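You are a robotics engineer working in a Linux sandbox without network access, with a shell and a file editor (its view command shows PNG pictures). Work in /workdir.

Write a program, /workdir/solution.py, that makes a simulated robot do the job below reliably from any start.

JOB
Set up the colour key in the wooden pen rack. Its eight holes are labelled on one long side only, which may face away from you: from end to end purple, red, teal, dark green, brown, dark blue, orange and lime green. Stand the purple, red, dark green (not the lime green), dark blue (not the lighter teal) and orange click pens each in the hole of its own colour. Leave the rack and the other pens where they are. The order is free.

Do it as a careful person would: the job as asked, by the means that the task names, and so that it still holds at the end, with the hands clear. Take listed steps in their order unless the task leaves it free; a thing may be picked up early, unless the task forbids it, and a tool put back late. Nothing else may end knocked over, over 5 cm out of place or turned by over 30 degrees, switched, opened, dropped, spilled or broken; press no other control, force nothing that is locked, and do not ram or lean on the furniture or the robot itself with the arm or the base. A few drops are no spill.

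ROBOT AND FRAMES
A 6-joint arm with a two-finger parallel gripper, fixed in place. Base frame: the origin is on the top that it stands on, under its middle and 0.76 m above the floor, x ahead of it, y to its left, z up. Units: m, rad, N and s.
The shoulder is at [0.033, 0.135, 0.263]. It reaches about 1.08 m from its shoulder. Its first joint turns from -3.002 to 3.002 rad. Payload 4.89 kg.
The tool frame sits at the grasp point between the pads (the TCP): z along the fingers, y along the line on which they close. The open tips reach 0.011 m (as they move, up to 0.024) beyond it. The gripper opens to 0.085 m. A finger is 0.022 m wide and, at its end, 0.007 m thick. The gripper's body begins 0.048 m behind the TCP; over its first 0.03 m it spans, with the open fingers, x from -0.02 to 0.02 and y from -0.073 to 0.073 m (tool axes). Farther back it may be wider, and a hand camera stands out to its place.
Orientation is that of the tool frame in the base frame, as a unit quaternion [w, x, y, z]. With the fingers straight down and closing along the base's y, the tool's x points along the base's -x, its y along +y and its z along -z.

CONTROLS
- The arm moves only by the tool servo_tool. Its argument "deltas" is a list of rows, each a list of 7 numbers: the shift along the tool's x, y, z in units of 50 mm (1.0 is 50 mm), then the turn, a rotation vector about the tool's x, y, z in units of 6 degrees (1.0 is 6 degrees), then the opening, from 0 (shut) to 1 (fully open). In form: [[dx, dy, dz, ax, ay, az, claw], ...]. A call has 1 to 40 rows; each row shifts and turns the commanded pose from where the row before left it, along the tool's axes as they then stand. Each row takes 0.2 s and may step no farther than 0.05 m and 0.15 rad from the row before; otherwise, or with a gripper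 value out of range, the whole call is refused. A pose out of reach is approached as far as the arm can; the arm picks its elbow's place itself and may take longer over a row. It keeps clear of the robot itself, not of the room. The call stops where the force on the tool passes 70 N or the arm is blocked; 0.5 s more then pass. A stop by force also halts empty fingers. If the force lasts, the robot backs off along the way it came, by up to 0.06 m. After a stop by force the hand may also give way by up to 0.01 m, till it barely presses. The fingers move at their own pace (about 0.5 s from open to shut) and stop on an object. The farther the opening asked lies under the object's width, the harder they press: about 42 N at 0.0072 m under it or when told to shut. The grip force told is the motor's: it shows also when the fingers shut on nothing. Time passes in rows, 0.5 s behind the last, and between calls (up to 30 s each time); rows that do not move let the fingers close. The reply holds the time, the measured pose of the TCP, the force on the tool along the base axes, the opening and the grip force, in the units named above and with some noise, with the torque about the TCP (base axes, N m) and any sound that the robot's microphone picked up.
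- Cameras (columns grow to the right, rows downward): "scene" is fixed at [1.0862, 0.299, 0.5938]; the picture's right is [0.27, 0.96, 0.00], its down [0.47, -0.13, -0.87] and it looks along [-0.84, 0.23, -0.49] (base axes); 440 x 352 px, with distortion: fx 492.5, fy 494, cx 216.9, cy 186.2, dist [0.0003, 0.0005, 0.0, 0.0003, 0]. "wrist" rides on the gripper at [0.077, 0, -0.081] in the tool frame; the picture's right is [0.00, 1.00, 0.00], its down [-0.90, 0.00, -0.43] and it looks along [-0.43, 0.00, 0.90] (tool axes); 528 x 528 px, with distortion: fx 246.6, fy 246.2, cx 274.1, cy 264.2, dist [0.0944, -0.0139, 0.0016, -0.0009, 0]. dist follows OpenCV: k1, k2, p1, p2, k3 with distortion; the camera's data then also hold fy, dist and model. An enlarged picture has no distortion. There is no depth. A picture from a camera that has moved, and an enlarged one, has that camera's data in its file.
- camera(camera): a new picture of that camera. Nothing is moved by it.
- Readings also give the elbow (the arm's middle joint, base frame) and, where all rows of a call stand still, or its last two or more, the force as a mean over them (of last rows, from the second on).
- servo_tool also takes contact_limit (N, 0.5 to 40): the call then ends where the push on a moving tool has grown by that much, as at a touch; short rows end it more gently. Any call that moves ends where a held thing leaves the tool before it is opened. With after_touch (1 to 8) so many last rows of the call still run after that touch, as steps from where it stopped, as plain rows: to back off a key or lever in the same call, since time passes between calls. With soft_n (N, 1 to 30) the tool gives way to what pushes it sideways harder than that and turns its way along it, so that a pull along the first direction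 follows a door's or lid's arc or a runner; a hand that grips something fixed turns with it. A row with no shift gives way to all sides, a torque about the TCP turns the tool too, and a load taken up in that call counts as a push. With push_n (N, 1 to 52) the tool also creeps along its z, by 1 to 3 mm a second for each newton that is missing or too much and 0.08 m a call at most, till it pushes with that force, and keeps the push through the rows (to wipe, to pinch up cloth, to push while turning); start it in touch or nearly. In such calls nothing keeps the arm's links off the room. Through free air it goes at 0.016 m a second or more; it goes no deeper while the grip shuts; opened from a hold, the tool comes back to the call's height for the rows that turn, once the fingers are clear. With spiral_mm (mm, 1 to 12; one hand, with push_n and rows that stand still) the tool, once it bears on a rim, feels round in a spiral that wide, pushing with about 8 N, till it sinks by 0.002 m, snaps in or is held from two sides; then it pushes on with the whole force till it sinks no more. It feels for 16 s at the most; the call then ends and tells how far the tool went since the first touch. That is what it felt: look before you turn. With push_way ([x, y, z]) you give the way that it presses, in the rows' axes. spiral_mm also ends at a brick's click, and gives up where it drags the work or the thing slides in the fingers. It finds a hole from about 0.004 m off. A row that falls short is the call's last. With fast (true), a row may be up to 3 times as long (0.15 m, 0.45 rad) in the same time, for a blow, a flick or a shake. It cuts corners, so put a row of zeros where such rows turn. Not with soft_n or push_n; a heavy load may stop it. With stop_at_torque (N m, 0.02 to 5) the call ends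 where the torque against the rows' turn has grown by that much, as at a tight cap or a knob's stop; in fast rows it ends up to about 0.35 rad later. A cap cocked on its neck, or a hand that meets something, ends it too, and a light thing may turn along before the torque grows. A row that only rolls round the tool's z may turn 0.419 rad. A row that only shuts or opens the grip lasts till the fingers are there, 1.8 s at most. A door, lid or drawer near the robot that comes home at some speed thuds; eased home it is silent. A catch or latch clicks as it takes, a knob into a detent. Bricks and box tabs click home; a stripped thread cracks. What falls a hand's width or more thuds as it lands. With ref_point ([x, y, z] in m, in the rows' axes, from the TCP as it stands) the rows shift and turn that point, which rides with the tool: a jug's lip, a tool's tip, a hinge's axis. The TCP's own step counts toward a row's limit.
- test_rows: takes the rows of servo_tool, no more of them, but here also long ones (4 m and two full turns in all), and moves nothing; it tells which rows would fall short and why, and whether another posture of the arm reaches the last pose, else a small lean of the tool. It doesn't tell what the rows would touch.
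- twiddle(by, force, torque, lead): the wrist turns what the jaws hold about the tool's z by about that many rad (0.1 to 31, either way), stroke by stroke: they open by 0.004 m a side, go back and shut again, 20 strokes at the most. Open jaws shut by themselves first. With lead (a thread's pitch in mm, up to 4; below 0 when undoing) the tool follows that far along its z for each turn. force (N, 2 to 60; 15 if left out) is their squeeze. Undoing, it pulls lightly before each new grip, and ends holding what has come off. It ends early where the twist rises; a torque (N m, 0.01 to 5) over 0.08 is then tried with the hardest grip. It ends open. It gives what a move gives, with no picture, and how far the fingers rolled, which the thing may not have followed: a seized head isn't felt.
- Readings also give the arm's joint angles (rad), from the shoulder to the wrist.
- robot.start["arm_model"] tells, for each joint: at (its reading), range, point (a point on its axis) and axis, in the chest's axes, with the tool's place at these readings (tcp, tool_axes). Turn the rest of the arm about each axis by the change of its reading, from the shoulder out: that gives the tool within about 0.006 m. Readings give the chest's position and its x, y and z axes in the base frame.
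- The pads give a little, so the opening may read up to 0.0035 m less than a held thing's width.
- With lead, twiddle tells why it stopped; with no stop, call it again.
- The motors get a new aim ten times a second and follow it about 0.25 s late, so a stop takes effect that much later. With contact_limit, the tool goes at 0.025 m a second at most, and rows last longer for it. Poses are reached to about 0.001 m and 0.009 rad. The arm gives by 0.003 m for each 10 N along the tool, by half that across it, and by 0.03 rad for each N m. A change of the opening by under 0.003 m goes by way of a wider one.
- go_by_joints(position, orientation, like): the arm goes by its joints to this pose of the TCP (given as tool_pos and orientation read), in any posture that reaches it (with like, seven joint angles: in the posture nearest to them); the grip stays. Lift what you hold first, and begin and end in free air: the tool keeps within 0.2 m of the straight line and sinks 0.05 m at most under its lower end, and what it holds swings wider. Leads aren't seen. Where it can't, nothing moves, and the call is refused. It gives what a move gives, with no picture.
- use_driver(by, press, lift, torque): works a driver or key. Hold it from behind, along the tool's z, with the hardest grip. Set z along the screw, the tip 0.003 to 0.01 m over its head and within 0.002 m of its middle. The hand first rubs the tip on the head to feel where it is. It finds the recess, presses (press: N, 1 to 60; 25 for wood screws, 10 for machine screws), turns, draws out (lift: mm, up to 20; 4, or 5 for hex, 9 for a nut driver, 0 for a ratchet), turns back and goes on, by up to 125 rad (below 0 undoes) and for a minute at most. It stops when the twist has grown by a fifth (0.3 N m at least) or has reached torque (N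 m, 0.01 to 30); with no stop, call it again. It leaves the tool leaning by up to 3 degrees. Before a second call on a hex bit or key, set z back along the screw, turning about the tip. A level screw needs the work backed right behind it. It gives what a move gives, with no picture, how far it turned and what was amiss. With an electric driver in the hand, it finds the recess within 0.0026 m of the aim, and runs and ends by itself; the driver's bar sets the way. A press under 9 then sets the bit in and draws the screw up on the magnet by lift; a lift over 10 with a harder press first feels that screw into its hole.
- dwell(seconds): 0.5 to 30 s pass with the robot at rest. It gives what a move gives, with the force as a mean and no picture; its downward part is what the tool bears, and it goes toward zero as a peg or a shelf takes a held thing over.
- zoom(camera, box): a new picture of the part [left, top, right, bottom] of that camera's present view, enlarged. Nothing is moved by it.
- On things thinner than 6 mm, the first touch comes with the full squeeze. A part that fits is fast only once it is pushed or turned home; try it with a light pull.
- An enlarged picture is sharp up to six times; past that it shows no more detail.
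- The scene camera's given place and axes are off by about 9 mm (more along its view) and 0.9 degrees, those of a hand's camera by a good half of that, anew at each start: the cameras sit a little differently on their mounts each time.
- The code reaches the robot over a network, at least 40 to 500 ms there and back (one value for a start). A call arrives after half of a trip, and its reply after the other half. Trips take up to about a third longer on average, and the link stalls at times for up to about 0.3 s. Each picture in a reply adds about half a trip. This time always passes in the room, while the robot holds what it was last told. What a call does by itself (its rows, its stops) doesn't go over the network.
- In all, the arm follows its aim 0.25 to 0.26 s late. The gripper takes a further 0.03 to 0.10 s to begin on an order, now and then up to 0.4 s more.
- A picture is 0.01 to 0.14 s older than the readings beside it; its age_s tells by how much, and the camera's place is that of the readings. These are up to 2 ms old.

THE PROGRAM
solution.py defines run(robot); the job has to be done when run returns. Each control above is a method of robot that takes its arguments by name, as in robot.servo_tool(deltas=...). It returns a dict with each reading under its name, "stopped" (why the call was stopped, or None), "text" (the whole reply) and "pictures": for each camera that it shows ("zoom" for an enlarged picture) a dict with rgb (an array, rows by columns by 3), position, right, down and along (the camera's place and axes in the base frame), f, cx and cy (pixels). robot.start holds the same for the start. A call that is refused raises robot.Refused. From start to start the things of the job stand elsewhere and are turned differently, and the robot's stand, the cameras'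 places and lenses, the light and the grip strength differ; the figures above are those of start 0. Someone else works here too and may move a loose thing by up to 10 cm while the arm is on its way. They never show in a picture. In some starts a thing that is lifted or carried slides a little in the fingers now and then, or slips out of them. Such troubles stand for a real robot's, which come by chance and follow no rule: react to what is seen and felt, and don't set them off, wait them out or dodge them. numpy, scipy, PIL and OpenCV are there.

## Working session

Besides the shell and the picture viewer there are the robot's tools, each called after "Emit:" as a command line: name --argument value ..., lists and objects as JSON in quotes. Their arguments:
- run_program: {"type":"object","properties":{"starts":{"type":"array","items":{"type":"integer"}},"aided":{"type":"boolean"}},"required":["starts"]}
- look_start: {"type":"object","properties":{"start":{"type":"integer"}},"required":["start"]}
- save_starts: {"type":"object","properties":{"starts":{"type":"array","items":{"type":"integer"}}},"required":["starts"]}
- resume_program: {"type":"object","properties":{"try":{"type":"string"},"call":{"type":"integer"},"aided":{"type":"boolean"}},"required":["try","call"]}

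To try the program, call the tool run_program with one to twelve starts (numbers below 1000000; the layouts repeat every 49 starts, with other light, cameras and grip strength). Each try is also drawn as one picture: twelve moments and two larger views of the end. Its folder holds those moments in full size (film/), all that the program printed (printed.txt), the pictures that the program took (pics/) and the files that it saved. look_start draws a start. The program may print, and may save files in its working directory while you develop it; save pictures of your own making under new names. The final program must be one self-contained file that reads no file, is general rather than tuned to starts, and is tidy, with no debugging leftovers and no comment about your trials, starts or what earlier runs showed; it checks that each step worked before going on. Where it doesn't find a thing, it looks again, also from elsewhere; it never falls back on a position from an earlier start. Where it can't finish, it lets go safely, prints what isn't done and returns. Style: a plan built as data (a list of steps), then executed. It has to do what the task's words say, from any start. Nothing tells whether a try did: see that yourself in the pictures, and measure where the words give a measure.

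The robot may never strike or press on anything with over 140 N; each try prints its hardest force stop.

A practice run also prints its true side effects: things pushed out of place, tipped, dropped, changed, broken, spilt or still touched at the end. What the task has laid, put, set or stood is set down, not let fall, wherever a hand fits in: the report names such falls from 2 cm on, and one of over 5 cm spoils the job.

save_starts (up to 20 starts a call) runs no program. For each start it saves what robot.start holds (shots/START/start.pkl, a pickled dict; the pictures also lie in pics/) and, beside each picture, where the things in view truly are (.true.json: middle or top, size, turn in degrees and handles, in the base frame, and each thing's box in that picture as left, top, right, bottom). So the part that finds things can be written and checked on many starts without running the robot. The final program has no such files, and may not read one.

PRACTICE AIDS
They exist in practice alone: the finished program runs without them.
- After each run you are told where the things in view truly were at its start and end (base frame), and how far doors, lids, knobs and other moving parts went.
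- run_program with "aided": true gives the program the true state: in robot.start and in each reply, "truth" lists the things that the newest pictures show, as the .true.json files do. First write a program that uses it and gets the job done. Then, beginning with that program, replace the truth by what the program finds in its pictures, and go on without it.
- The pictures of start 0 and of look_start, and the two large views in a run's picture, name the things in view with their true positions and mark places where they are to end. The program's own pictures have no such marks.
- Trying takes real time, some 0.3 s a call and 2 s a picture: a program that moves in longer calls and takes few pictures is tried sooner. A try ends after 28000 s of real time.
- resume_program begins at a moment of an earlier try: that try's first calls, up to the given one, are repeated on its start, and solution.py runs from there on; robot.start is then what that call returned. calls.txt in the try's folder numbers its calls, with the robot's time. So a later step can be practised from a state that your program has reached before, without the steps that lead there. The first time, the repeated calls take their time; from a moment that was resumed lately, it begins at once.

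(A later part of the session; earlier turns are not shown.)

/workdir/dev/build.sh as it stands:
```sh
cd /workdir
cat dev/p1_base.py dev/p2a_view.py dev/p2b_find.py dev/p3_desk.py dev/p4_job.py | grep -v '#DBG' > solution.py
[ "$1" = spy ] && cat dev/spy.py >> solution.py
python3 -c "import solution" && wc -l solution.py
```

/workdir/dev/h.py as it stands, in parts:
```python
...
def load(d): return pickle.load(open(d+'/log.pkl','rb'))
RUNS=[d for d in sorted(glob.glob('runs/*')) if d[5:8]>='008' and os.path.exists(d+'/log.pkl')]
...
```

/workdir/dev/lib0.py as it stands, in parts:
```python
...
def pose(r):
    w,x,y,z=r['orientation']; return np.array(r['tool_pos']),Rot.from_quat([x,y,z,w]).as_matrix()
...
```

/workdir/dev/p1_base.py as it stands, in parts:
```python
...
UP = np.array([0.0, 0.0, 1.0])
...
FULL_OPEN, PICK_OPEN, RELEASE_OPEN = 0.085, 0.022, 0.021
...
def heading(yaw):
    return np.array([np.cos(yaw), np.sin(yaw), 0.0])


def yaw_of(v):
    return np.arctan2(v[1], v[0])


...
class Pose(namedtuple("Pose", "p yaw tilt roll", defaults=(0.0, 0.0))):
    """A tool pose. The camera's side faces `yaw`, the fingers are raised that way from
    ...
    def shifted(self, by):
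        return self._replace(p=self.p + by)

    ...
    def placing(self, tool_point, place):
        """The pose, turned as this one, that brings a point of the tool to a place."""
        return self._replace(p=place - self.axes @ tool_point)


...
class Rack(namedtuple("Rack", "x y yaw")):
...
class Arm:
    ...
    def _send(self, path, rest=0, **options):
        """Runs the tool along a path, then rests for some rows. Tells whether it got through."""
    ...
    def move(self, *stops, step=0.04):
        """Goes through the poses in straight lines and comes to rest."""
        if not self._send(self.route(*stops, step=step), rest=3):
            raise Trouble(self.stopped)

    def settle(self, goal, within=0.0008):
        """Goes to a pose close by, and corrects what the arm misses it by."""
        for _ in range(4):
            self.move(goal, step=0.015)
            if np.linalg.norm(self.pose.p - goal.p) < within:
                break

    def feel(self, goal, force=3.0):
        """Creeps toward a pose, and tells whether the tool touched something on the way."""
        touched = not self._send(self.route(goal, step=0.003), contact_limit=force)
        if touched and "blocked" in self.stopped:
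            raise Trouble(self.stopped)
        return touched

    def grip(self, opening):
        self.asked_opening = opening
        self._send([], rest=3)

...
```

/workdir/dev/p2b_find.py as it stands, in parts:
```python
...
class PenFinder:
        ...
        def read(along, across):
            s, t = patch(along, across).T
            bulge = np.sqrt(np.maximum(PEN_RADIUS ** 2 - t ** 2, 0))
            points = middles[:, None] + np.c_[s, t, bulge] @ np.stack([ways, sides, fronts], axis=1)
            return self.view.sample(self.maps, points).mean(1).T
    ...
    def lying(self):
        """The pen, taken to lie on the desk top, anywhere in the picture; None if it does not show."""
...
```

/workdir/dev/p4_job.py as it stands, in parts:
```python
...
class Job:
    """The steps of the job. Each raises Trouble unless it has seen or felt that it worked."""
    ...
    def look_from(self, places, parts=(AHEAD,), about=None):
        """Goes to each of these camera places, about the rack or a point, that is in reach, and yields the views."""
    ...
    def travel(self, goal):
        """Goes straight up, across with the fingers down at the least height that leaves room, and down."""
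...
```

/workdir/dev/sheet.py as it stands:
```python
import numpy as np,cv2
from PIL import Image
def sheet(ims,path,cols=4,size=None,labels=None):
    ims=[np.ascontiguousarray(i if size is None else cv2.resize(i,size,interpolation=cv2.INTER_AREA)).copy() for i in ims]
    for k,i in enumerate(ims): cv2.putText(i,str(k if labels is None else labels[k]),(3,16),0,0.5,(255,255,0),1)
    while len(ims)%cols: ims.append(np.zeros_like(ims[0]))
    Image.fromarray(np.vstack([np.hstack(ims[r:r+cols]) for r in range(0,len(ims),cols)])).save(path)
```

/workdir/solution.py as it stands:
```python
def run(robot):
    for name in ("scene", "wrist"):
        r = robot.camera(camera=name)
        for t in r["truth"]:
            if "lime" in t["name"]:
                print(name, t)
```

Emit:
resume_program --try "019_start33" --call 15 --aided true

```text
start 33: the program ran to its end; ended at 67 s after 2 calls; force stops 0; side effects: none; picture: runs/021_start33/film.png
truly, at the start (base frame, m): orange click pen middle [0.381, 0.546, 0.005], turned -46.0 degrees; orange rack hole top [0.162, 0.575, 0.01], turned 90.0 degrees; blue click pen middle [0.252, 0.565, 0.005], turned -82.0 degrees; blue rack hole top [0.162, 0.549, 0.01], turned 90.0 degrees; green click pen middle [0.192, 0.715, 0.005], turned -41.0 degrees; green rack hole top [0.162, 0.497, 0.01], turned 90.0 degrees; red click pen middle [0.299, 0.562, 0.005], turned -95.0 degrees; red rack hole top [0.163, 0.445, 0.01], turned 90.0 degrees; purple click pen middle [0.398, 0.419, 0.005], turned -123.0 degrees; purple rack hole top [0.163, 0.419, 0.01], turned 90.0 degrees; pen rack middle [0.162, 0.51, 0.029], turned 90.0 degrees; pen tin lid middle [0.001, 0.54, 0.026], turned to -0.0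 degrees (shut 0.0, open 115.0); ruler middle [0.088, 0.55, 0.002], turned 89.0 degrees; pen tin middle [0.0, 0.54, 0.012], turned 90.0 degrees; blue pen clip middle [0.246, 0.609, 0.012], turned to -0.0 degrees (shut 0.0, open 9.0); dial middle [-0.06, 0.31, 0.048], turned to 0.0 degrees (shut 0.0, open 355.0)
truly, at the end (base frame, m): orange click pen middle [0.381, 0.546, 0.005], turned -46.0 degrees; orange rack hole top [0.162, 0.575, 0.01], turned 90.0 degrees; blue click pen middle [0.252, 0.565, 0.005], turned -82.0 degrees; blue rack hole top [0.162, 0.549, 0.01], turned 90.0 degrees; green click pen middle [0.192, 0.715, 0.005], turned -41.0 degrees; green rack hole top [0.162, 0.497, 0.01], turned 90.0 degrees; red click pen middle [0.299, 0.562, 0.005], turned -95.0 degrees; red rack hole top [0.163, 0.445, 0.01], turned 90.0 degrees; purple click pen middle [0.398, 0.419, 0.005], turned -123.0 degrees; purple rack hole top [0.163, 0.419, 0.01], turned 90.0 degrees; lime green pen clip middle [0.167, 0.728, 0.027], turned to -0.0 degrees (shut 0.0, open 9.0); lime green pen button middle [0.171, 0.708, 0.023], slid to -0.0 (shut 0.0, open 0.008); green pen clip middle [0.158, 0.745, 0.012], turned to -0.0 degrees (shut 0.0, open 9.0); lime green click pen middle [0.166, 0.771, 0.013], turned 95.0 degrees; green pen button middle [0.146, 0.755, 0.005], slid to 0.0035 (shut 0.0, open 0.008); blue pen button middle [0.244, 0.624, 0.005], slid to 0.0035 (shut 0.0, open 0.008)
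truly, parts that move: pen tin lid turns from 0 (shut) to 115 (open) degrees: -0 at the start, -0 to -0 on the way, -0 at the end; blue pen clip turns from 0 (shut) to 9 (open) degrees: -0 at the start, -0 to -0 on the way, -0 at the end; dial turns from 0 (shut) to 355 (open) degrees: 0 at the start, 0 to 0 on the way, 0 at the end; orange pen clip turns from 0 (shut) to 9 (open) degrees: -0 at the start, -0 to -0 on the way, -0 at the end; red pen clip turns from 0 (shut) to 9 (open) degrees: -0 at the start, -0 to -0 on the way, -0 at the end; purple pen clip turns from 0 (shut) to 9 (open) degrees: -0 at the start, -0 to -0 on the way, -0 at the end; lime green pen button slides from 0 (shut) to 8 (open) mm: -0 at the start, -0 to -0 on the way, -0 at the end; lime green pen clip turns from 0 (shut) to 9 (open) degrees: -0 at the start, -0 to -0 on the way, -0 at the end
scene {'name': 'lime green pen clip', 'centre': [0.167, 0.728, 0.027], 'moves': 'turns', 'axis': [0.93, 0.13, 0.33], 'pivot': [0.169, 0.709, 0.03], 'now': -0.0, 'shut_open': [0.0, 9.0]}
scene {'name': 'lime green pen button', 'centre': [0.171, 0.708, 0.023], 'moves': 'slides', 'axis': [-0.09, 0.98, -0.16], 'now': -0.0, 'shut_open': [0.0, 0.008]}
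scene {'name': 'lime green click pen', 'centre': [0.166, 0.771, 0.013], 'size': [0.134, 0.01, 0.01], 'yaw': 95.0, 'tilt': 21, 'foot_top_z': [-0.003, 0.03]}
wrist {'name': 'lime green pen clip', 'centre': [0.167, 0.728, 0.027], 'moves': 'turns', 'axis': [0.93, 0.13, 0.33], 'pivot': [0.169, 0.709, 0.03], 'now': -0.0, 'shut_open': [0.0, 9.0]}
wrist {'name': 'lime green pen button', 'centre': [0.171, 0.708, 0.023], 'moves': 'slides', 'axis': [-0.09, 0.98, -0.16], 'now': -0.0, 'shut_open': [0.0, 0.008]}
wrist {'name': 'lime green click pen', 'centre': [0.166, 0.771, 0.013], 'size': [0.134, 0.01, 0.01], 'yaw': 95.0, 'tilt': 21, 'foot_top_z': [-0.003, 0.03]}
```

Emit:
resume_program --try "019_start33" --call 29 --aided true

```text
start 33: the program ran to its end; ended at 100 s after 2 calls; force stops 0; side effects: pen lime is still touched; picture: runs/022_start33/film.png
truly, at the start (base frame, m): orange click pen middle [0.381, 0.546, 0.005], turned -46.0 degrees; orange rack hole top [0.162, 0.575, 0.01], turned 90.0 degrees; blue click pen middle [0.252, 0.565, 0.005], turned -82.0 degrees; blue rack hole top [0.162, 0.549, 0.01], turned 90.0 degrees; green click pen middle [0.192, 0.715, 0.005], turned -41.0 degrees; green rack hole top [0.162, 0.497, 0.01], turned 90.0 degrees; red click pen middle [0.299, 0.562, 0.005], turned -95.0 degrees; red rack hole top [0.163, 0.445, 0.01], turned 90.0 degrees; purple click pen middle [0.398, 0.419, 0.005], turned -123.0 degrees; purple rack hole top [0.163, 0.419, 0.01], turned 90.0 degrees; pen rack middle [0.162, 0.51, 0.029], turned 90.0 degrees; pen tin lid middle [0.001, 0.54, 0.026], turned to -0.0 degrees (shut 0.0, open 115.0); ruler middle [0.088, 0.55, 0.002], turned 89.0 degrees; pen tin middle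 [0.0, 0.54, 0.012], turned 90.0 degrees; blue pen clip middle [0.246, 0.609, 0.012], turned to -0.0 degrees (shut 0.0, open 9.0); dial middle [-0.06, 0.31, 0.048], turned to 0.0 degrees (shut 0.0, open 355.0)
truly, at the end (base frame, m): orange click pen middle [0.381, 0.546, 0.005], turned -46.0 degrees; orange rack hole top [0.162, 0.575, 0.01], turned 90.0 degrees; blue click pen middle [0.252, 0.565, 0.005], turned -82.0 degrees; blue rack hole top [0.162, 0.549, 0.01], turned 90.0 degrees; green click pen middle [0.191, 0.715, 0.005], turned -41.0 degrees; green rack hole top [0.162, 0.497, 0.01], turned 90.0 degrees; red click pen middle [0.299, 0.562, 0.005], turned -95.0 degrees; red rack hole top [0.163, 0.445, 0.01], turned 90.0 degrees; purple click pen middle [0.398, 0.419, 0.005], turned -123.0 degrees; purple rack hole top [0.163, 0.419, 0.01], turned 90.0 degrees; lime green click pen middle [0.165, 0.771, 0.013], turned 95.0 degrees; green pen button middle [0.146, 0.755, 0.005], slid to 0.0035 (shut 0.0, open 0.008); lime green pen clip middle [0.167, 0.728, 0.027], turned to -0.0 degrees (shut 0.0, open 9.0); color key pad middle [0.099, 0.945, 0.004], turned 87.0 degrees; tabbed bible pages middle [0.301, 0.934, 0.018], turned to -0.0 degrees (shut 0.0, open 180.0); bible cover middle [0.301, 0.934, 0.008], turned to 0.0 degrees (shut 180.0, open 0.0)
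truly, parts that move: pen tin lid turns from 0 (shut) to 115 (open) degrees: -0 at the start, -0 to -0 on the way, -0 at the end; blue pen clip turns from 0 (shut) to 9 (open) degrees: -0 at the start, -0 to -0 on the way, -0 at the end; dial turns from 0 (shut) to 355 (open) degrees: 0 at the start, 0 to 0 on the way, 0 at the end; lime green pen clip turns from 0 (shut) to 9 (open) degrees: -0 at the start, -0 to -0 on the way, -0 at the end; lime green pen button slides from 0 (shut) to 8 (open) mm: -0 at the start, -0 to -0 on the way, -0 at the end; green pen clip turns from 0 (shut) to 9 (open) degrees: -0 at the start, -0 to -0 on the way, -0 at the end; green pen button slides from 0 (shut) to 8 (open) mm: 3.5 at the start, 3.5 to 3.5 on the way, 3.5 at the end; blue pen button slides from 0 (shut) to 8 (open) mm: 3.5 at the start, 3.5 to 3.5 on the way, 3.5 at the end
scene {'name': 'lime green click pen', 'centre': [0.165, 0.771, 0.013], 'size': [0.134, 0.01, 0.01], 'yaw': 95.0, 'tilt': 20, 'foot_top_z': [-0.003, 0.03]}
scene {'name': 'lime green pen clip', 'centre': [0.167, 0.728, 0.027], 'moves': 'turns', 'axis': [0.94, 0.13, 0.3], 'pivot': [0.168, 0.709, 0.03], 'now': -0.0, 'shut_open': [0.0, 9.0]}
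scene {'name': 'lime green pen button', 'centre': [0.171, 0.708, 0.023], 'moves': 'slides', 'axis': [-0.08, 0.98, -0.15], 'now': -0.0, 'shut_open': [0.0, 0.008]}
wrist {'name': 'lime green click pen', 'centre': [0.165, 0.771, 0.013], 'size': [0.134, 0.01, 0.01], 'yaw': 95.0, 'tilt': 20, 'foot_top_z': [-0.003, 0.03]}
wrist {'name': 'lime green pen clip', 'centre': [0.167, 0.728, 0.027], 'moves': 'turns', 'axis': [0.94, 0.13, 0.3], 'pivot': [0.168, 0.709, 0.03], 'now': -0.0, 'shut_open': [0.0, 9.0]}
wrist {'name': 'lime green pen button', 'centre': [0.171, 0.708, 0.023], 'moves': 'slides', 'axis': [-0.08, 0.98, -0.15], 'now': -0.0, 'shut_open': [0.0, 0.008]}
```

Emit:
resume_program --try "019_start33" --call 35 --aided true

```text
start 33: the program ran to its end; ended at 120 s after 2 calls; force stops 0; side effects: pen lime was pushed out of place; picture: runs/023_start33/film.png
truly, at the start (base frame, m): orange click pen middle [0.381, 0.546, 0.005], turned -46.0 degrees; orange rack hole top [0.162, 0.575, 0.01], turned 90.0 degrees; blue click pen middle [0.252, 0.565, 0.005], turned -82.0 degrees; blue rack hole top [0.162, 0.549, 0.01], turned 90.0 degrees; green click pen middle [0.192, 0.715, 0.005], turned -41.0 degrees; green rack hole top [0.162, 0.497, 0.01], turned 90.0 degrees; red click pen middle [0.299, 0.562, 0.005], turned -95.0 degrees; red rack hole top [0.163, 0.445, 0.01], turned 90.0 degrees; purple click pen middle [0.398, 0.419, 0.005], turned -123.0 degrees; purple rack hole top [0.163, 0.419, 0.01], turned 90.0 degrees; pen rack middle [0.162, 0.51, 0.029], turned 90.0 degrees; pen tin lid middle [0.001, 0.54, 0.026], turned to -0.0 degrees (shut 0.0, open 115.0); ruler middle [0.088, 0.55, 0.002], turned 89.0 degrees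; pen tin middle [0.0, 0.54, 0.012], turned 90.0 degrees; blue pen clip middle [0.246, 0.609, 0.012], turned to -0.0 degrees (shut 0.0, open 9.0); dial middle [-0.06, 0.31, 0.048], turned to 0.0 degrees (shut 0.0, open 355.0)
truly, at the end (base frame, m): orange click pen middle [0.381, 0.546, 0.005], turned -46.0 degrees; orange rack hole top [0.162, 0.575, 0.01], turned 90.0 degrees; blue click pen middle [0.252, 0.565, 0.005], turned -82.0 degrees; blue rack hole top [0.162, 0.549, 0.01], turned 90.0 degrees; green click pen middle [0.191, 0.715, 0.005], turned -41.0 degrees; green rack hole top [0.162, 0.497, 0.01], turned 90.0 degrees; red click pen middle [0.299, 0.562, 0.005], turned -95.0 degrees; red rack hole top [0.163, 0.445, 0.01], turned 90.0 degrees; purple click pen middle [0.398, 0.419, 0.005], turned -123.0 degrees; purple rack hole top [0.163, 0.419, 0.01], turned 90.0 degrees; green pen clip middle [0.157, 0.744, 0.013], turned to -0.0 degrees (shut 0.0, open 9.0); green pen button middle [0.146, 0.755, 0.005], slid to 0.0035 (shut 0.0, open 0.008); lime green pen clip middle [0.217, 0.788, 0.009], turned to -0.0 degrees (shut 0.0, open 9.0); lime green pen button middle [0.237, 0.785, 0.005], slid to -0.0 (shut 0.0, open 0.008); lime green click pen middle [0.18, 0.813, 0.005], turned 154.0 degrees; blue pen button middle [0.244, 0.624, 0.005], slid to 0.0035 (shut 0.0, open 0.008)
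truly, parts that move: pen tin lid turns from 0 (shut) to 115 (open) degrees: -0 at the start, -0 to -0 on the way, -0 at the end; blue pen clip turns from 0 (shut) to 9 (open) degrees: -0 at the start, -0 to -0 on the way, -0 at the end; dial turns from 0 (shut) to 355 (open) degrees: 0 at the start, 0 to 0 on the way, 0 at the end; green pen clip turns from 0 (shut) to 9 (open) degrees: -0 at the start, -0 to -0 on the way, -0 at the end; lime green pen clip turns from 0 (shut) to 9 (open) degrees: -0 at the start, -0 to -0 on the way, -0 at the end; lime green pen button slides from 0 (shut) to 8 (open) mm: -0 at the start, -0 to -0 on the way, -0 at the end; tabbed bible pages turns from 0 (shut) to 180 (open) degrees: -0 at the start, -0 to -0 on the way, -0 at the end; red pen clip turns from 0 (shut) to 9 (open) degrees: -0 at the start, -0 to -0 on the way, -0 at the end
scene {'name': 'lime green pen clip', 'centre': [0.217, 0.788, 0.009], 'moves': 'turns', 'axis': [0.22, 0.45, 0.87], 'pivot': [0.234, 0.78, 0.008], 'now': -0.0, 'shut_open': [0.0, 9.0]}
scene {'name': 'lime green pen button', 'centre': [0.237, 0.785, 0.005], 'moves': 'slides', 'axis': [-0.9, 0.43, 0.0], 'now': -0.0, 'shut_open': [0.0, 0.008]}
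scene {'name': 'lime green click pen', 'centre': [0.18, 0.813, 0.005], 'size': [0.134, 0.01, 0.01], 'yaw': 154.0, 'tilt': 60, 'foot_top_z': [-0.002, 0.012]}
wrist {'name': 'lime green pen clip', 'centre': [0.217, 0.788, 0.009], 'moves': 'turns', 'axis': [0.22, 0.45, 0.87], 'pivot': [0.234, 0.78, 0.008], 'now': -0.0, 'shut_open': [0.0, 9.0]}
wrist {'name': 'lime green pen button', 'centre': [0.237, 0.785, 0.005], 'moves': 'slides', 'axis': [-0.9, 0.43, 0.0], 'now': -0.0, 'shut_open': [0.0, 0.008]}
wrist {'name': 'lime green click pen', 'centre': [0.18, 0.813, 0.005], 'size': [0.134, 0.01, 0.01], 'yaw': 154.0, 'tilt': 60, 'foot_top_z': [-0.002, 0.012]}
```

Emit:
resume_program --try "019_start33" --call 195 --aided true

```text
start 33: the program ran to its end; ended at 423 s after 2 calls; force stops 0; side effects: pen lime was pushed out of place; picture: runs/024_start33/film.png
truly, at the start (base frame, m): orange click pen middle [0.381, 0.546, 0.005], turned -46.0 degrees; orange rack hole top [0.162, 0.575, 0.01], turned 90.0 degrees; blue click pen middle [0.252, 0.565, 0.005], turned -82.0 degrees; blue rack hole top [0.162, 0.549, 0.01], turned 90.0 degrees; green click pen middle [0.192, 0.715, 0.005], turned -41.0 degrees; green rack hole top [0.162, 0.497, 0.01], turned 90.0 degrees; red click pen middle [0.299, 0.562, 0.005], turned -95.0 degrees; red rack hole top [0.163, 0.445, 0.01], turned 90.0 degrees; purple click pen middle [0.398, 0.419, 0.005], turned -123.0 degrees; purple rack hole top [0.163, 0.419, 0.01], turned 90.0 degrees; pen rack middle [0.162, 0.51, 0.029], turned 90.0 degrees; pen tin lid middle [0.001, 0.54, 0.026], turned to -0.0 degrees (shut 0.0, open 115.0); ruler middle [0.088, 0.55, 0.002], turned 89.0 degrees; pen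 tin middle [0.0, 0.54, 0.012], turned 90.0 degrees; blue pen clip middle [0.246, 0.609, 0.012], turned to -0.0 degrees (shut 0.0, open 9.0); dial middle [-0.06, 0.31, 0.048], turned to 0.0 degrees (shut 0.0, open 355.0)
truly, at the end (base frame, m): orange click pen middle [0.167, 0.577, 0.077], turned -160.0 degrees; orange rack hole top [0.162, 0.575, 0.01], turned 90.0 degrees; blue click pen middle [0.16, 0.552, 0.08], turned -63.0 degrees; blue rack hole top [0.163, 0.549, 0.01], turned 90.0 degrees; green click pen middle [0.165, 0.494, 0.08], turned 122.0 degrees; green rack hole top [0.163, 0.497, 0.01], turned 90.0 degrees; red click pen middle [0.165, 0.443, 0.077], turned 180.0 degrees; red rack hole top [0.163, 0.445, 0.01], turned 90.0 degrees; purple click pen middle [0.165, 0.416, 0.077], turned 102.0 degrees; purple rack hole top [0.163, 0.419, 0.01], turned 90.0 degrees; orange pen clip middle [0.179, 0.579, 0.12], turned to -0.0 degrees (shut 0.0, open 9.0); lime green pen clip middle [0.165, 0.726, 0.009], turned to -0.0 degrees (shut 0.0, open 9.0); lime green click pen middle [0.168, 0.771, 0.005], turned 95.0 degrees; lime green pen button middle [0.173, 0.707, 0.005], slid to -0.0 (shut 0.0, open 0.008); blue pen clip middle [0.165, 0.553, 0.125], turned to -0.0 degrees (shut 0.0, open 9.0); green pen clip middle [0.173, 0.493, 0.124], turned to -0.0 degrees (shut 0.0, open 9.0)
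truly, parts that move: pen tin lid turns from 0 (shut) to 115 (open) degrees: -0 at the start, -0 to -0 on the way, -0 at the end; blue pen clip turns from 0 (shut) to 9 (open) degrees: -0 at the start, -0 to -0 on the way, -0 at the end; dial turns from 0 (shut) to 355 (open) degrees: 0 at the start, 0 to 0 on the way, 0 at the end; green pen clip turns from 0 (shut) to 9 (open) degrees: -0 at the start, -0 to -0 on the way, -0 at the end; green pen button slides from 0 (shut) to 8 (open) mm: 3.5 at the start, 3.5 to 3.5 on the way, 3.5 at the end; lime green pen clip turns from 0 (shut) to 9 (open) degrees: -0 at the start, -0 to -0 on the way, -0 at the end; lime green pen button slides from 0 (shut) to 8 (open) mm: -0 at the start, -0 to -0 on the way, -0 at the end; blue pen button slides from 0 (shut) to 8 (open) mm: 3.5 at the start, 3.5 to 3.5 on the way, 3.5 at the end
scene {'name': 'lime green pen clip', 'centre': [0.165, 0.726, 0.009], 'moves': 'turns', 'axis': [0.5, 0.05, 0.87], 'pivot': [0.167, 0.707, 0.008], 'now': -0.0, 'shut_open': [0.0, 9.0]}
scene {'name': 'lime green click pen', 'centre': [0.168, 0.771, 0.005], 'size': [0.134, 0.01, 0.01], 'yaw': 95.0, 'tilt': 60, 'foot_top_z': [-0.002, 0.012]}
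scene {'name': 'lime green pen button', 'centre': [0.173, 0.707, 0.005], 'moves': 'slides', 'axis': [-0.09, 1.0, 0.0], 'now': -0.0, 'shut_open': [0.0, 0.008]}
wrist {'name': 'lime green pen clip', 'centre': [0.165, 0.726, 0.009], 'moves': 'turns', 'axis': [0.5, 0.05, 0.87], 'pivot': [0.167, 0.707, 0.008], 'now': -0.0, 'shut_open': [0.0, 9.0]}
wrist {'name': 'lime green click pen', 'centre': [0.168, 0.771, 0.005], 'size': [0.134, 0.01, 0.01], 'yaw': 95.0, 'tilt': 60, 'foot_top_z': [-0.002, 0.012]}
wrist {'name': 'lime green pen button', 'centre': [0.173, 0.707, 0.005], 'moves': 'slides', 'axis': [-0.09, 1.0, 0.0], 'now': -0.0, 'shut_open': [0.0, 0.008]}
```

Emit:
save_starts --starts '[33]'

```text
shots/33: start.pkl, pics/000_scene.true.json, pics/000_wrist.true.json
```

```bash
cd /workdir && cat dev/p2a_view.py && cat dev/p2b_find.py | sed -n '/^class PenFinder/,$p'
```

```text
# ---------------------------------------------------------------- pictures

class View:
    """An undistorted picture and where it was taken from; `axes` has the columns right, down and along."""

    def __init__(self, picture, place, axes, tool=None):
        self.picture, self.place, self.axes, self.tool = picture, place, axes, tool
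        self.rgb = np.asarray(picture["rgb"], np.float32)
        self.grey = self.rgb.mean(2) + 1
        self.hsv = cv2.cvtColor(blur(self.rgb, 0.7), cv2.COLOR_RGB2HSV)
        self.f, self.centre = picture["f"], np.array([picture["cx"], picture["cy"]])
        self.unhidden = np.ones(self.grey.shape, np.uint8)

    @classmethod
    def as_given(cls, picture, tool=None):
        return cls(picture, np.array(picture["position"]),
                   np.column_stack([picture[key] for key in ("right", "down", "along")]), tool)

    def project(self, points):
        local = (points - self.place) @ self.axes
        return local[..., :2] / np.maximum(local[..., 2:], 1e-4) * self.f + self.centre

    def rays(self, pixels):
        return unit(np.c_[(pixels - self.centre) / self.f, np.ones(len(pixels))]) @ self.axes.T

    def shows(self, points):
        pixels = self.project(points)
        return np.all((pixels >= 0) & (pixels <= np.subtract(self.rgb.shape[1::-1], 1)), axis=-1)

    def sample(self, image, points):
        """The image's values where the points show, and zero outside of it."""
        pixels = self.project(points).astype(np.float32)
        values = cv2.remap(image, pixels.reshape(-1, pixels.shape[-2], 2), None, cv2.INTER_LINEAR)
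        return values.reshape(pixels.shape[:-1] + image.shape[2:])

    def hide(self, points):
        """Marks the pixels that a body with this outline covers."""
        cv2.fillConvexPoly(self.unhidden, cv2.convexHull(self.project(points).astype(np.int32)), 0)

    def footprint(self, z, cell, farthest=1.0):
        """A level grid of points, rows along x, that covers the picture within the arm's surroundings."""
        rows, columns = self.rgb.shape[:2]
        rays = self.rays(np.array([[0, 0], [columns, 0], [0, rows], [columns, rows]]))
        corners = self.place + rays * (z - self.place[2]) / np.minimum(rays[:, 2:], -0.1)
        return grid(np.clip(corners.min(0), -farthest, farthest - 0.2),
                    np.clip(corners.max(0), 0.2 - farthest, farthest), z, cell)


def grid(low, high, z, cell):
    x, y = np.meshgrid(np.arange(low[0], high[0], cell), np.arange(low[1], high[1], cell), indexing="ij")
    return np.stack([x, y, np.full_like(x, z)], axis=-1)


def blur(image, sigma):
    return cv2.GaussianBlur(image, (0, 0), sigma)


def common_marks(views):
    """Marks on the desk that two views share: the views' numbers and the marks' rays in each."""
    sift, found = cv2.SIFT_create(2500, contrastThreshold=0.02), []
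    for view in views:
        cell = view.place[2] / view.f
        plane = view.footprint(0.0, cell)
        shade = np.log(view.grey + 10)
        flat = view.sample(np.clip(128 + 300 * (shade - blur(shade, 12)), 0, 255), plane).astype(np.uint8)
        marks, looks = sift.detectAndCompute(flat, cv2.erode(view.shows(plane).astype(np.uint8), np.ones((15, 15))))
        if len(marks) < 2:
            raise Trouble("a picture shows no marks to calibrate on")
        cells = np.array([mark.pt[::-1] for mark in marks]) - 0.25
        found.append((plane[0, 0] + np.c_[cells * cell, np.zeros(len(cells))], looks))
    numbers, rays = [], []
    for i, j in itertools.combinations(range(len(views)), 2):
        for best, second in cv2.BFMatcher().knnMatch(found[i][1], found[j][1], k=2):
            a, b = found[i][0][best.queryIdx], found[j][0][best.trainIdx]
            if best.distance < 0.75 * second.distance and np.linalg.norm(a - b) < 0.05:
                numbers.append((i, j))
                rays.append((unit(a - views[i].place) @ views[i].axes, unit(b - views[j].place) @ views[j].axes))
    return np.array(numbers), np.array(rays)


class Mount(namedtuple("Mount", "shift twist offset")):
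    """What the hand camera's given pose is off by: a shift and a twist in its own axes, and an offset in
    the base frame between the camera's readings and the tool's."""

    def view(self, picture, tool, opening):
        given = View.as_given(picture)
        view = View(picture, given.place + given.axes @ self.shift - self.offset, given.axes @ turn(self.twist), tool)
        for side in (-1, 1):
            view.hide(tool.to_base(finger_outline(opening) * [1, side, 1]))
        return view


def calibrate(views):
    """The mount for which views, taken as given from several sides, agree on the marks of the desk top."""
    numbers, rays = common_marks(views)
    if len(numbers) < 100:
        raise Trouble("too few marks to calibrate on")
    places, axes = np.array([v.place for v in views])[numbers], np.array([v.axes for v in views])[numbers]

    def misses(x, chosen):
        origins = places[chosen] + axes[chosen] @ x[:3]
        ways = np.einsum("mkij,mkj->mki", axes[chosen], rays[chosen] @ turn(x[3:]).T)
        hits = origins - ways * origins[..., 2:] / ways[..., 2:]
        return (hits[:, 0, :2] - hits[:, 1, :2]).ravel()

    x, chosen = np.zeros(6), np.ones(len(numbers), bool)
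    for scale in (0.005, 0.001, 0.0003):
        x = least_squares(misses, x, loss="cauchy", f_scale=scale, x_scale=0.01, gtol=1e-14, args=(chosen,)).x
        chosen = np.linalg.norm(misses(x, slice(None)).reshape(-1, 2), axis=1) < 3 * scale
        if chosen.sum() < 60:
            raise Trouble("the views disagree on the desk top")
    terms = np.vstack([np.c_[v.tool.axes, np.eye(3)[:, :2]] for v in views])
    offset = np.linalg.lstsq(terms, np.concatenate([v.place - v.tool.p for v in views]), rcond=None)[0][3:]
    return Mount(x[:3], x[3:], np.r_[offset, 0.0])
class PenFinder:
    """Rates and finds poses of the pen of one colour in one view."""

    BARREL, REAR, SLEEVE = np.arange(-22, 25, 4), np.arange(-64, -25, 5), np.arange(28, 51, 3)

    def __init__(self, view, colour, hues=LYING_HUES):
        self.view = view
        tint = hue_map(view, *hues[colour])
        chroma = view.hsv[..., 1] * view.hsv[..., 2]
        self.maps = np.dstack([tint, tint * chroma, rubber_map(view), np.ones_like(tint)]).astype(np.float32)

    def _reader(self, middles, ways):
        """A function that gives the maps' means over a patch (mm along, mm across) of each pen pose."""
        sides = unit(np.cross(ways, self.view.place - middles))
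        fronts = np.cross(sides, ways)

        def read(along, across):
            s, t = patch(along, across).T
            bulge = np.sqrt(np.maximum(PEN_RADIUS ** 2 - t ** 2, 0))
            points = middles[:, None] + np.c_[s, t, bulge] @ np.stack([ways, sides, fronts], axis=1)
            return self.view.sample(self.maps, points).mean(1).T
        return read

    def _barrel(self, read, along):
        tint, strength = read(along, (-3, 0, 3))[:2]
        beside = np.sort([read(along, (t,))[1] for t in (-7.5, 7.5)], axis=0)
        return tint * ramp(1 - (0.3 * beside[0] + 0.7 * beside[1]) / (strength + 1), 0.1, 0.55)

    def likeness(self, middles, ways):
        """From 0 to 1: is there a coloured barrel of a pen's width, with a sleeve ahead of it?"""
        read = self._reader(middles, ways)
        beside = np.minimum(read(self.SLEEVE, (-8,))[2], read(self.SLEEVE, (8,))[2])
        shown = read((-22, 52), (-9, 9))[3] > 0.99
        return shown * self._barrel(read, self.BARREL) * read(self.SLEEVE, (-3, 0, 3))[2] * (1 - 0.6 * beside)

    def sharpness(self, middles, ways):
        """Greatest where the pen's sides and the rim between barrel and sleeve lie on those in the picture."""
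        read = self._reader(middles, ways)
        inside, outside, steps = (-4.6, -3.8, -3, 3, 3.8, 4.6), (-7, -6.2, -5.4, 5.4, 6.2, 7), np.array([0.4, 1.2, 2.5])
        level = read(self.BARREL, (-3, 0, 3))[1].max() + 1
        sides = [read(part, inside) - read(part, outside) for part in (self.BARREL, self.REAR, self.SLEEVE)]
        rim = read(1000 * SLEEVE_START - steps, (-2, 0, 2)) - read(1000 * SLEEVE_START + steps, (-2, 0, 2))
        return (sides[0][1] + 0.5 * sides[1][1] + rim[1]) / level + sides[2][2]

    def refine(self, pen, barrel_only=False):
        """The lying pen, shifted and turned a little to fit the picture; None if it is not there."""
        def poses(rows):
            yaws = yaw_of(pen.way) + rows[:, 2]
            ways = unit(np.c_[np.cos(yaws), np.sin(yaws), np.full(len(rows), np.tan(np.arcsin(pen.way[2])))])
            return pen.point(SLEEVE_START) + rows * [1, 1, 0] - SLEEVE_START * ways, ways

        def rating(rows):
            return self._barrel(self._reader(*poses(rows)), self.BARREL) if barrel_only else self.likeness(*poses(rows))

        row, _ = climb(rating, [0, 0, 0], [0.004, 0.004, 6 * DEG], rounds=3)
        row, _ = climb(lambda rows: self.sharpness(*poses(rows)), row, [0.004, 0.004, 3 * DEG])
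        (middle,), (way,) = poses(row[None])
        self.last = rating(row[None])[0] #DBG
        return Pen(middle, way) if rating(row[None])[0] > 0.5 else None

    def lying(self):
        """The pen, taken to lie on the desk top, anywhere in the picture; None if it does not show."""
        plane = self.view.footprint(PEN_RADIUS, 0.002)
        tint, strength, rubber, _ = cv2.split(blur(self.view.sample(self.maps, plane), 2))
        around = blur(strength, 8)
        ways, middles = np.array([heading(yaw * DEG) for yaw in range(0, 360, 5)]), []
        for s, promise in ((SLEEVE_START, tint * rubber * strength / (around + 5)), (0.0, strength - 1.3 * around)):
            middles += [point - s * ways for point in plane.reshape(-1, 3)[np.argsort(-promise, axis=None)[:300]]]
        ways, middles = np.tile(ways, (len(middles), 1)), np.vstack(middles)
        scores = np.concatenate([self.likeness(*part) for part in zip(np.split(middles, 4), np.split(ways, 4))])
        self.last = scores.max() #DBG
        return self.refine(Pen(middles[scores.argmax()], ways[scores.argmax()])) if scores.max() > 0.25 else None

    def in_hand(self, held):
        """The held pen in the tool frame, after any slide along itself or swing between the pads, told
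        from the two ends of its sleeve; None if it does not show."""
        view, tool, cell = self.view, self.view.tool, 0.0001
        pivot = (PINCH_POINT - held.middle) @ held.way

        def slipped(slide, swing):
            way = turn([0, swing, 0]) @ held.way
            return Pen(held.point(pivot) + (slide - pivot) * way, way)

        def ridge(pen, s):
            """Points along the side of a held pen that faces the camera."""
            radius = np.interp(s, (SLEEVE_START, SLEEVE_END), (PEN_RADIUS, CONE_RADIUS))
            return tool.to_base(pen.point(s) + np.outer(radius, np.cross([0, 1, 0], pen.way)))

        def sides(profile, length):
            """The profile's means over this length behind and ahead of each place."""
            count = round(length / cell)
            mean = ndimage.uniform_filter1d(profile, count)
            return np.roll(mean, count // 2), np.roll(mean, -count // 2)

        def steepest(profile, near):
            slope = ndimage.gaussian_filter1d(profile, 4, order=1)
            return np.where(np.abs(places - places[near]) < 0.0012, slope, -np.inf).argmax()

        places = np.arange(-0.02, 0.11, cell)
        line = ridge(held, places)
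        strip = line[:, None] + np.outer(np.linspace(-0.002, 0.002, 9), tool.axes[:, 1])
        (tint, _, rubber, _), rgb = view.sample(self.maps, strip).mean(1).T, view.sample(view.rgb, strip).mean(1)
        sleeve_ahead = sides(rubber, 0.003)[1] * sides(rubber, 0.02)[1] * (1 - sides(tint, 0.02)[1])
        rim_score = sides(tint, 0.006)[0] * sleeve_ahead
        self.last = rim_score.max() #DBG
        if rim_score.max() < 0.3:
            return None
        rim = steepest(-np.ptp(rgb, axis=1), rim_score.argmax())
        beyond = places - places[rim]
        sleeve = np.median(rgb[(beyond > 0.008) & (beyond < 0.022)], axis=0)
        behind, ahead = sides(ramp((rgb - sleeve).max(1) / (sleeve.mean() + 15), 0.05, 0.6), 0.006)
        end = steepest(rgb.max(1), np.argmax((np.abs(beyond - 0.03) < 0.012) * (ahead - 1.5 * behind)))
        seen = view.project(line[[rim, end]])[:, 1]

        def misses(slip):
            return view.project(ridge(slipped(*slip), np.array([SLEEVE_START, SLEEVE_END])))[:, 1] - seen

        slide, swing = least_squares(misses, [0, 0], bounds=([-0.06, -0.6], [0.06, 0.6]), x_scale=[0.001, 0.01]).x
        self.fine = slide, swing #DBG
        return slipped(slide, swing if abs(swing) > 3 * DEG else 0.0)

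    def stands_in(self, mouth):
        """Whether the pen's barrel rises straight out of this hole, to its full height."""
        def score(rows):
            ways = unit(np.c_[rows[:, :2], np.full(len(rows), RACK_FLOOR - RACK_TOP)])
            read = self._reader(mouth + np.c_[rows[:, 2:], np.zeros(len(rows))], ways)
            low, middle, top = (self._barrel(read, np.arange(-20, 0, 4) - s) for s in (0, 18, 38))
            return np.min([low, 1.3 * middle, 2 * top], axis=0)

        self.last = climb(score, np.zeros(4), [0.005, 0.005, 0.003, 0.003], rounds=4, count=500)[1] #DBG
        return climb(score, np.zeros(4), [0.005, 0.005, 0.003, 0.003], rounds=4, count=500)[1] > 0.5


def triangulate(sightings):
    """A pen's pose in space from pairs of a camera's place and the pose that it seemed to lie at."""
    places = np.array([place for place, _ in sightings])
    rays = unit(np.array([pen.point(SLEEVE_START) - place for place, pen in sightings]))
    across = unit(np.cross(rays, [pen.way for _, pen in sightings]))
    normals = np.vstack([across, 0.1 * np.cross(across, rays), 0.02 * UP])
    through = np.vstack([places, places, PEN_RADIUS * UP])
    rim = np.linalg.lstsq(normals, (normals * through).sum(1), rcond=None)[0]
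    way = np.linalg.svd(np.vstack([across, 0.02 * UP]))[2][-1]
    way = way * np.sign(way @ sightings[0][1].way)
    pen = Pen(rim - SLEEVE_START * way, way)
    return pen if pen.point(ALONG_PEN)[:, 2].max() > PEN_RADIUS + 0.003 else pen.flat()


def hole_contrasts(view, rows, margins):
    """For rack poses (x, y, yaw): how much darker it is inside each hole's four edges than outside."""
    normals = np.array([[1, 0], [-1, 0], [0, 1], [0, -1]])
    local = np.array([[[[[x, 0] + n * (HOLE_HALF + side * m) + n[::-1] * t for m in margins for t in (-0.003, 0, 0.003)]
                        for n in normals] for x in HOLE_X] for side in (1, -1)])
    flat = (local[..., 0] + 1j * local[..., 1]).ravel() * np.exp(1j * rows[:, 2:]) + rows[:, :1] + 1j * rows[:, 1:2]
    points = np.stack([flat.real, flat.imag, np.full(flat.shape, RACK_TOP)], axis=-1)
    outside, inside = np.moveaxis(view.sample(view.grey, points).reshape(len(rows), *local.shape[:-1]), 1, 0)
    return (np.tanh(4 * (outside - inside) / (outside + inside + 10)) * (np.minimum(inside, outside) > 0)).mean(-1)


def hole_likeness(view, rack):
    """For each hole, the contrast at its two weaker edges."""
    return np.sort(hole_contrasts(view, np.array([rack]), [0.002, 0.004])[0], axis=1)[:, :2].mean(1)


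def refine_rack(view, rack, span=0.005):
    """The rack's pose fitted to its holes in the picture; None if they are not there."""
    def score(margins):
        return lambda rows: hole_contrasts(view, rows, margins).mean((1, 2))

    row, _ = climb(score([0.0015, 0.004]), rack, [span, span, 3 * DEG], rounds=4)
    row, _ = climb(score([0.0003, 0.0008, 0.0016]), row, [0.002, 0.002, DEG], rounds=7)
    rack = Rack(*row)
    shown = view.shows(np.array([rack.mouth(colour) for colour in LABELS]))
    return rack if np.sum(hole_likeness(view, rack)[shown] > 0.2) >= max(3, 0.5 * shown.sum()) else None


def count_off(view, rack):
    """Of this pose and those that are some whole holes off, the one whose holes and ends all fit."""
    def fit(pose):
        ends = [[(end * (RACK_HALF_LENGTH + step), y, RACK_TOP) for end in (-1, 1) for y in (-0.013, 0, 0.013)]
                for step in (-0.004, 0.004)]
        inside, outside = view.sample(view.grey, pose.to_base(ends))
        ends_fit = np.tanh(4 * (inside - outside) / (inside + outside + 10)) * (np.minimum(inside, outside) > 0)
        return hole_likeness(view, pose).sum() + 3 * ends_fit.mean() + 2 * max(
            label_match(view, pose), label_match(view, pose.reversed()))

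    return max((Rack(*rack.to_base([x - HOLE_X[3], 0, 0])[:2], rack.yaw) for x in HOLE_X[:7]), key=fit)


def find_rack(view):
    """The rack, anywhere in the picture and either way round; None if it does not show."""
    cell = 0.003
    plane = view.footprint(RACK_TOP, cell)
    flat = view.sample(np.log(blur(view.grey, 0.7) + 20), plane)
    flat[~view.shows(plane)] = np.median(flat[flat > 0])
    flat = np.tanh(4 * (flat - blur(flat, 4)))
    around = grid([-40 * cell] * 2, [40.5 * cell] * 2, 0.0, cell)
    guesses = []
    for yaw in np.arange(0, 180, 3) * DEG:
        x, y, _ = np.abs(Rack(0, 0, yaw).to_rack(around)).transpose(2, 0, 1)
        top = (x < RACK_HALF_LENGTH) & (y < RACK_HALF_WIDTH - cell)
        holes = (np.abs(x[..., None] - HOLE_X).min(-1) < HOLE_HALF) & (y < HOLE_HALF)
        match = cv2.filter2D(flat, -1, (top / top.sum() - holes / holes.sum()).astype(np.float32))
        guesses.append((match.max(), Rack(*plane.reshape(-1, 3)[match.argmax(), :2], yaw)))
    rack = refine_rack(view, max(guesses)[1])
    return rack and refine_rack(view, count_off(view, rack), span=0.002)


def label_match(view, rack):
    """The share of the labels in view, on the side that faces the camera, that have the expected colour."""
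    side = np.sign(rack.to_rack(view.place)[1]) * RACK_HALF_WIDTH
    matches = []
    for colour, x in zip(LABELS, HOLE_X):
        spots = rack.to_base([(x + dx, side, LABEL_Z + dz) for dx in (-0.006, 0, 0.006) for dz in (-0.001, 0.001)])
        if colour not in ("brown", "orange") and view.shows(spots).all():
            matches.append(view.sample(hue_map(view, *UPRIGHT_HUES[colour]), spots).mean() > 0.4)
    return np.mean(matches) if matches else 0.0


def relief(views, plane):
    """Compares the views level by level. Gives the points that stand above the desk top, and for each
    point of the plane whether the desk top itself shows there."""
    heights = np.arange(0, 0.061, 0.003)
    shades = [np.log(view.rgb + 15) for view in views]
    shown = [ndimage.binary_erosion(view.shows(plane) & view.shows(plane + heights[-1] / 2 * UP), iterations=7)
             for view in views]
    agreements = []
    for z in heights:
        flats = [blur(view.sample(shade, plane + z * UP), 0.7) for view, shade in zip(views, shades)]
        flats = [flat - blur(flat, 2.5) for flat in flats]
        powers = [blur((flat * flat).sum(-1), 2.5) + 1e-4 for flat in flats]
        total, pairs = 0.0, 1e-6
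        for i, j in itertools.combinations(range(len(views)), 2):
            both = shown[i] & shown[j] & (np.linalg.norm(views[i].place - views[j].place) > 0.05)
            total = total + both * 2 * blur((flats[i] * flats[j]).sum(-1), 2.5) / (powers[i] + powers[j])
            pairs = pairs + both
        agreements.append(total / pairs)
    height, agreement = ndimage.median_filter(heights[np.argmax(agreements, axis=0)], 11), np.max(agreements, axis=0)
    raised = ndimage.binary_closing((height > 0.004) & (agreement > 0.5), iterations=2)
    bare = (height == 0) & (agreement > 0.3)
    return (plane + height[..., None] * UP)[ndimage.binary_erosion(raised, iterations=4)], bare
```

```bash
cd /workdir && python - <<'E'
exec(open('dev/h.py').read())
for d in RUNS:
    seq={}
    for c in load(d):
        for t in c['truth']:
            if 'click pen' in t['name'] and t['centre'][2]<0.02:
                s=seq.setdefault(t['name'],[]); v=(t.get('tilt',0))
                if not s or s[-1]!=v: s.append(v)
    s={k:v for k,v in seq.items() if v!=[0]}
    if s: print(d,s)
E
```

```text
runs/009_start0 {'lime green click pen': [94]}
runs/009_start4 {'purple click pen': [0, 113]}
runs/009_start8 {'lime green click pen': [30]}
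runs/012_start14 {'lime green click pen': [5, 30, 60]}
runs/012_start49 {'lime green click pen': [94, 90, 112]}
runs/012_start55 {'red click pen': [0, 113]}
runs/015_start16 {'orange click pen': [0, 2, 3, 113], 'green click pen': [0, 8]}
runs/015_start17 {'purple click pen': [0, 113]}
runs/015_start18 {'green click pen': [0, 1]}
runs/015_start19 {'red click pen': [0, 113]}
runs/015_start21 {'red click pen': [0, 4]}
```

```bash
cd /workdir && cat > dev/mkres.py <<'E'
# usage: python dev/mkres.py START body.py  -> solution.py = clean build + fake start + body
import sys,pickle,subprocess,numpy as np
subprocess.run('bash dev/build.sh',shell=True)
s=pickle.load(open(f'shots/{sys.argv[1]}/start.pkl','rb'))
def plain(v):
    if isinstance(v,dict): return {k:plain(x) for k,x in v.items() if k not in('rgb','truth','text')}
    return np.asarray(v).tolist() if isinstance(v,(list,tuple,np.ndarray,np.generic)) else v
open('solution.py','a').write(f'''
import pickle
np.set_printoptions(precision=1,suppress=True,linewidth=160)
START={plain(s)!r}
START["pictures"]["wrist"]["rgb"]=np.zeros({s["pictures"]["wrist"]["rgb"].shape})
class R:
    def __init__(s,r): s.r=r; s.start=START
    def __getattr__(s,k): return getattr(s.r,k)
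def begin(robot,opening=FULL_OPEN):
    job=Job(R(robot)); job.arm.asked_opening=opening; job.arm._send([],rest=1); return job
def lime(robot,tag=''):
    T={{t["name"]:t for n in ("wrist",) for t in robot.camera(camera=n)["truth"]}}
    p=T.get("lime green click pen"); c=T.get("lime green pen clip")
    print(tag,p and (p["centre"],p["yaw"],p.get("tilt")),c and c["axis"]); return p,c
'''+open(sys.argv[2]).read())
E
cat > dev/b1.py <<'E'
def run(robot):
    job=begin(robot,0.0); arm=job.arm
    lime(robot,'held'); print(arm.pose,arm.opening)
    arm.grip(0.013); lime(robot,'13'); print(arm.opening)
    arm.move(arm.pose.shifted(0.05*UP)); lime(robot,'up')
E
python dev/mkres.py 33 dev/b1.py
```

```text
1246 solution.py
```

Emit:
resume_program --try "019_start33" --call 31 --aided true

```text
start 33: the program ran to its end; ended at 112 s after 6 calls; force stops 0; side effects: pen lime was pushed out of place; picture: runs/026_start33/film.png
truly, at the start (base frame, m): orange click pen middle [0.381, 0.546, 0.005], turned -46.0 degrees; orange rack hole top [0.162, 0.575, 0.01], turned 90.0 degrees; blue click pen middle [0.252, 0.565, 0.005], turned -82.0 degrees; blue rack hole top [0.162, 0.549, 0.01], turned 90.0 degrees; green click pen middle [0.192, 0.715, 0.005], turned -41.0 degrees; green rack hole top [0.162, 0.497, 0.01], turned 90.0 degrees; red click pen middle [0.299, 0.562, 0.005], turned -95.0 degrees; red rack hole top [0.163, 0.445, 0.01], turned 90.0 degrees; purple click pen middle [0.398, 0.419, 0.005], turned -123.0 degrees; purple rack hole top [0.163, 0.419, 0.01], turned 90.0 degrees; pen rack middle [0.162, 0.51, 0.029], turned 90.0 degrees; pen tin lid middle [0.001, 0.54, 0.026], turned to -0.0 degrees (shut 0.0, open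 115.0); ruler middle [0.088, 0.55, 0.002], turned 89.0 degrees; pen tin middle [0.0, 0.54, 0.012], turned 90.0 degrees; blue pen clip middle [0.246, 0.609, 0.012], turned to -0.0 degrees (shut 0.0, open 9.0); dial middle [-0.06, 0.31, 0.048], turned to 0.0 degrees (shut 0.0, open 355.0)
truly, at the end (base frame, m): orange click pen middle [0.381, 0.546, 0.005], turned -46.0 degrees; orange rack hole top [0.162, 0.575, 0.01], turned 90.0 degrees; blue click pen middle [0.252, 0.565, 0.005], turned -82.0 degrees; blue rack hole top [0.162, 0.549, 0.01], turned 90.0 degrees; green click pen middle [0.191, 0.715, 0.005], turned -41.0 degrees; green rack hole top [0.162, 0.497, 0.01], turned 90.0 degrees; red click pen middle [0.299, 0.562, 0.005], turned -95.0 degrees; red rack hole top [0.163, 0.445, 0.01], turned 90.0 degrees; purple click pen middle [0.398, 0.419, 0.005], turned -123.0 degrees; purple rack hole top [0.163, 0.419, 0.01], turned 90.0 degrees; lime green click pen middle [0.181, 0.815, 0.005], turned 155.0 degrees; lime green pen clip middle [0.22, 0.792, 0.011], turned to -0.0 degrees (shut 0.0, open 9.0); green pen button middle [0.146, 0.755, 0.005], slid to 0.0035 (shut 0.0, open 0.008); green pen clip middle [0.157, 0.744, 0.013], turned to -0.0 degrees (shut 0.0, open 9.0); lime green pen button middle [0.239, 0.788, 0.005], slid to -0.0 (shut 0.0, open 0.008); color key pad middle [0.099, 0.945, 0.004], turned 87.0 degrees
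truly, parts that move: pen tin lid turns from 0 (shut) to 115 (open) degrees: -0 at the start, -0 to -0 on the way, -0 at the end; blue pen clip turns from 0 (shut) to 9 (open) degrees: -0 at the start, -0 to -0 on the way, -0 at the end; dial turns from 0 (shut) to 355 (open) degrees: 0 at the start, 0 to 0 on the way, 0 at the end; green pen clip turns from 0 (shut) to 9 (open) degrees: -0 at the start, -0 to -0 on the way, -0 at the end; lime green pen clip turns from 0 (shut) to 9 (open) degrees: -0 at the start, -0 to -0 on the way, -0 at the end; lime green pen button slides from 0 (shut) to 8 (open) mm: -0 at the start, -0 to -0 on the way, -0 at the end; tabbed bible pages turns from 0 (shut) to 180 (open) degrees: -0 at the start, -0 to -0 on the way, -0 at the end; green pen button slides from 0 (shut) to 8 (open) mm: 3.5 at the start, 3.5 to 3.5 on the way, 3.5 at the end
held ([0.182, 0.816, 0.006], 155.0, 18) [0.4, 0.86, 0.31]
Pose(p=array([0.2, 0.8, 0. ]), yaw=np.float64(2.7059957686054106), tilt=np.float64(-0.003474671948520174), roll=np.float64(-0.0028181539789308855)) 0.0097
13 ([0.181, 0.815, 0.005], 155.0, 30) [0.37, 0.78, 0.5]
0.0126
up ([0.181, 0.815, 0.005], 155.0, 30) [0.37, 0.78, 0.5]
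```

```bash
cd /workdir && cat > dev/b2.py <<'E'
def run(robot):
    job=begin(robot); arm=job.arm; desk=job.desk
    desk.rack=Rack(0.162,0.51,np.pi/2); job.front=0.0; desk.standing=set(WANTED)
    LOG=[]
    def truth():
        T={t["name"]:t for t in robot.camera(camera="wrist")["truth"]}
        p=T["lime green click pen"]; ax=np.array(T["lime green pen clip"]["axis"])
        pen=Pen(np.array(p["centre"]),heading(p["yaw"]*DEG)); up=np.cross(ax,pen.way)
        return pen,np.arctan2(up@np.cross(pen.way,UP),up[2])
    for goal in (-19,0,30,60,90,113,10,-90,-113,None):
        vs=list(job.look_from(AROUND_PEN,(WIDE,(0.25,0.03,0.75,0.53)),np.array([0.168,0.771,0.005])))
        pen,roll=truth(); desk.lying["lime green"]=pen
        LOG.append(([(v.picture,tuple(v.tool)) for v in vs],tuple(pen),roll))
        print(pen.middle*1000,round(yaw_of(pen.way)/DEG),'roll',round(roll/DEG),'->',goal)
        pickle.dump(LOG,open('roll.pkl','wb'))
        if goal is None: break
        stroke=2*PEN_RADIUS*(goal*DEG-roll)*np.cross(pen.way,UP)
        pose=Pose(np.zeros(3),yaw_of(pen.way)+np.pi/2).placing([0,0,FINGER_END],pen.middle+PEN_RADIUS*UP-stroke/4)
        arm.grip(0.0); job.travel(pose.shifted(0.02*UP)); arm.settle(pose.shifted(0.008*UP))
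        t=arm.feel(pose.shifted(-0.004*UP)); z=arm.pose.p-pose.p
        f=robot.dwell(seconds=0.5)["force"]
        arm.move(arm.pose.shifted(stroke),step=0.002)
        print('   ',t,z*1000,f,(arm.pose.p-pose.p-stroke)*1000,robot.dwell(seconds=0.5)["force"])
        arm.move(arm.pose.shifted(0.02*UP),step=0.004)
E
python dev/mkres.py 33 dev/b2.py
```

```text
1246 solution.py
```

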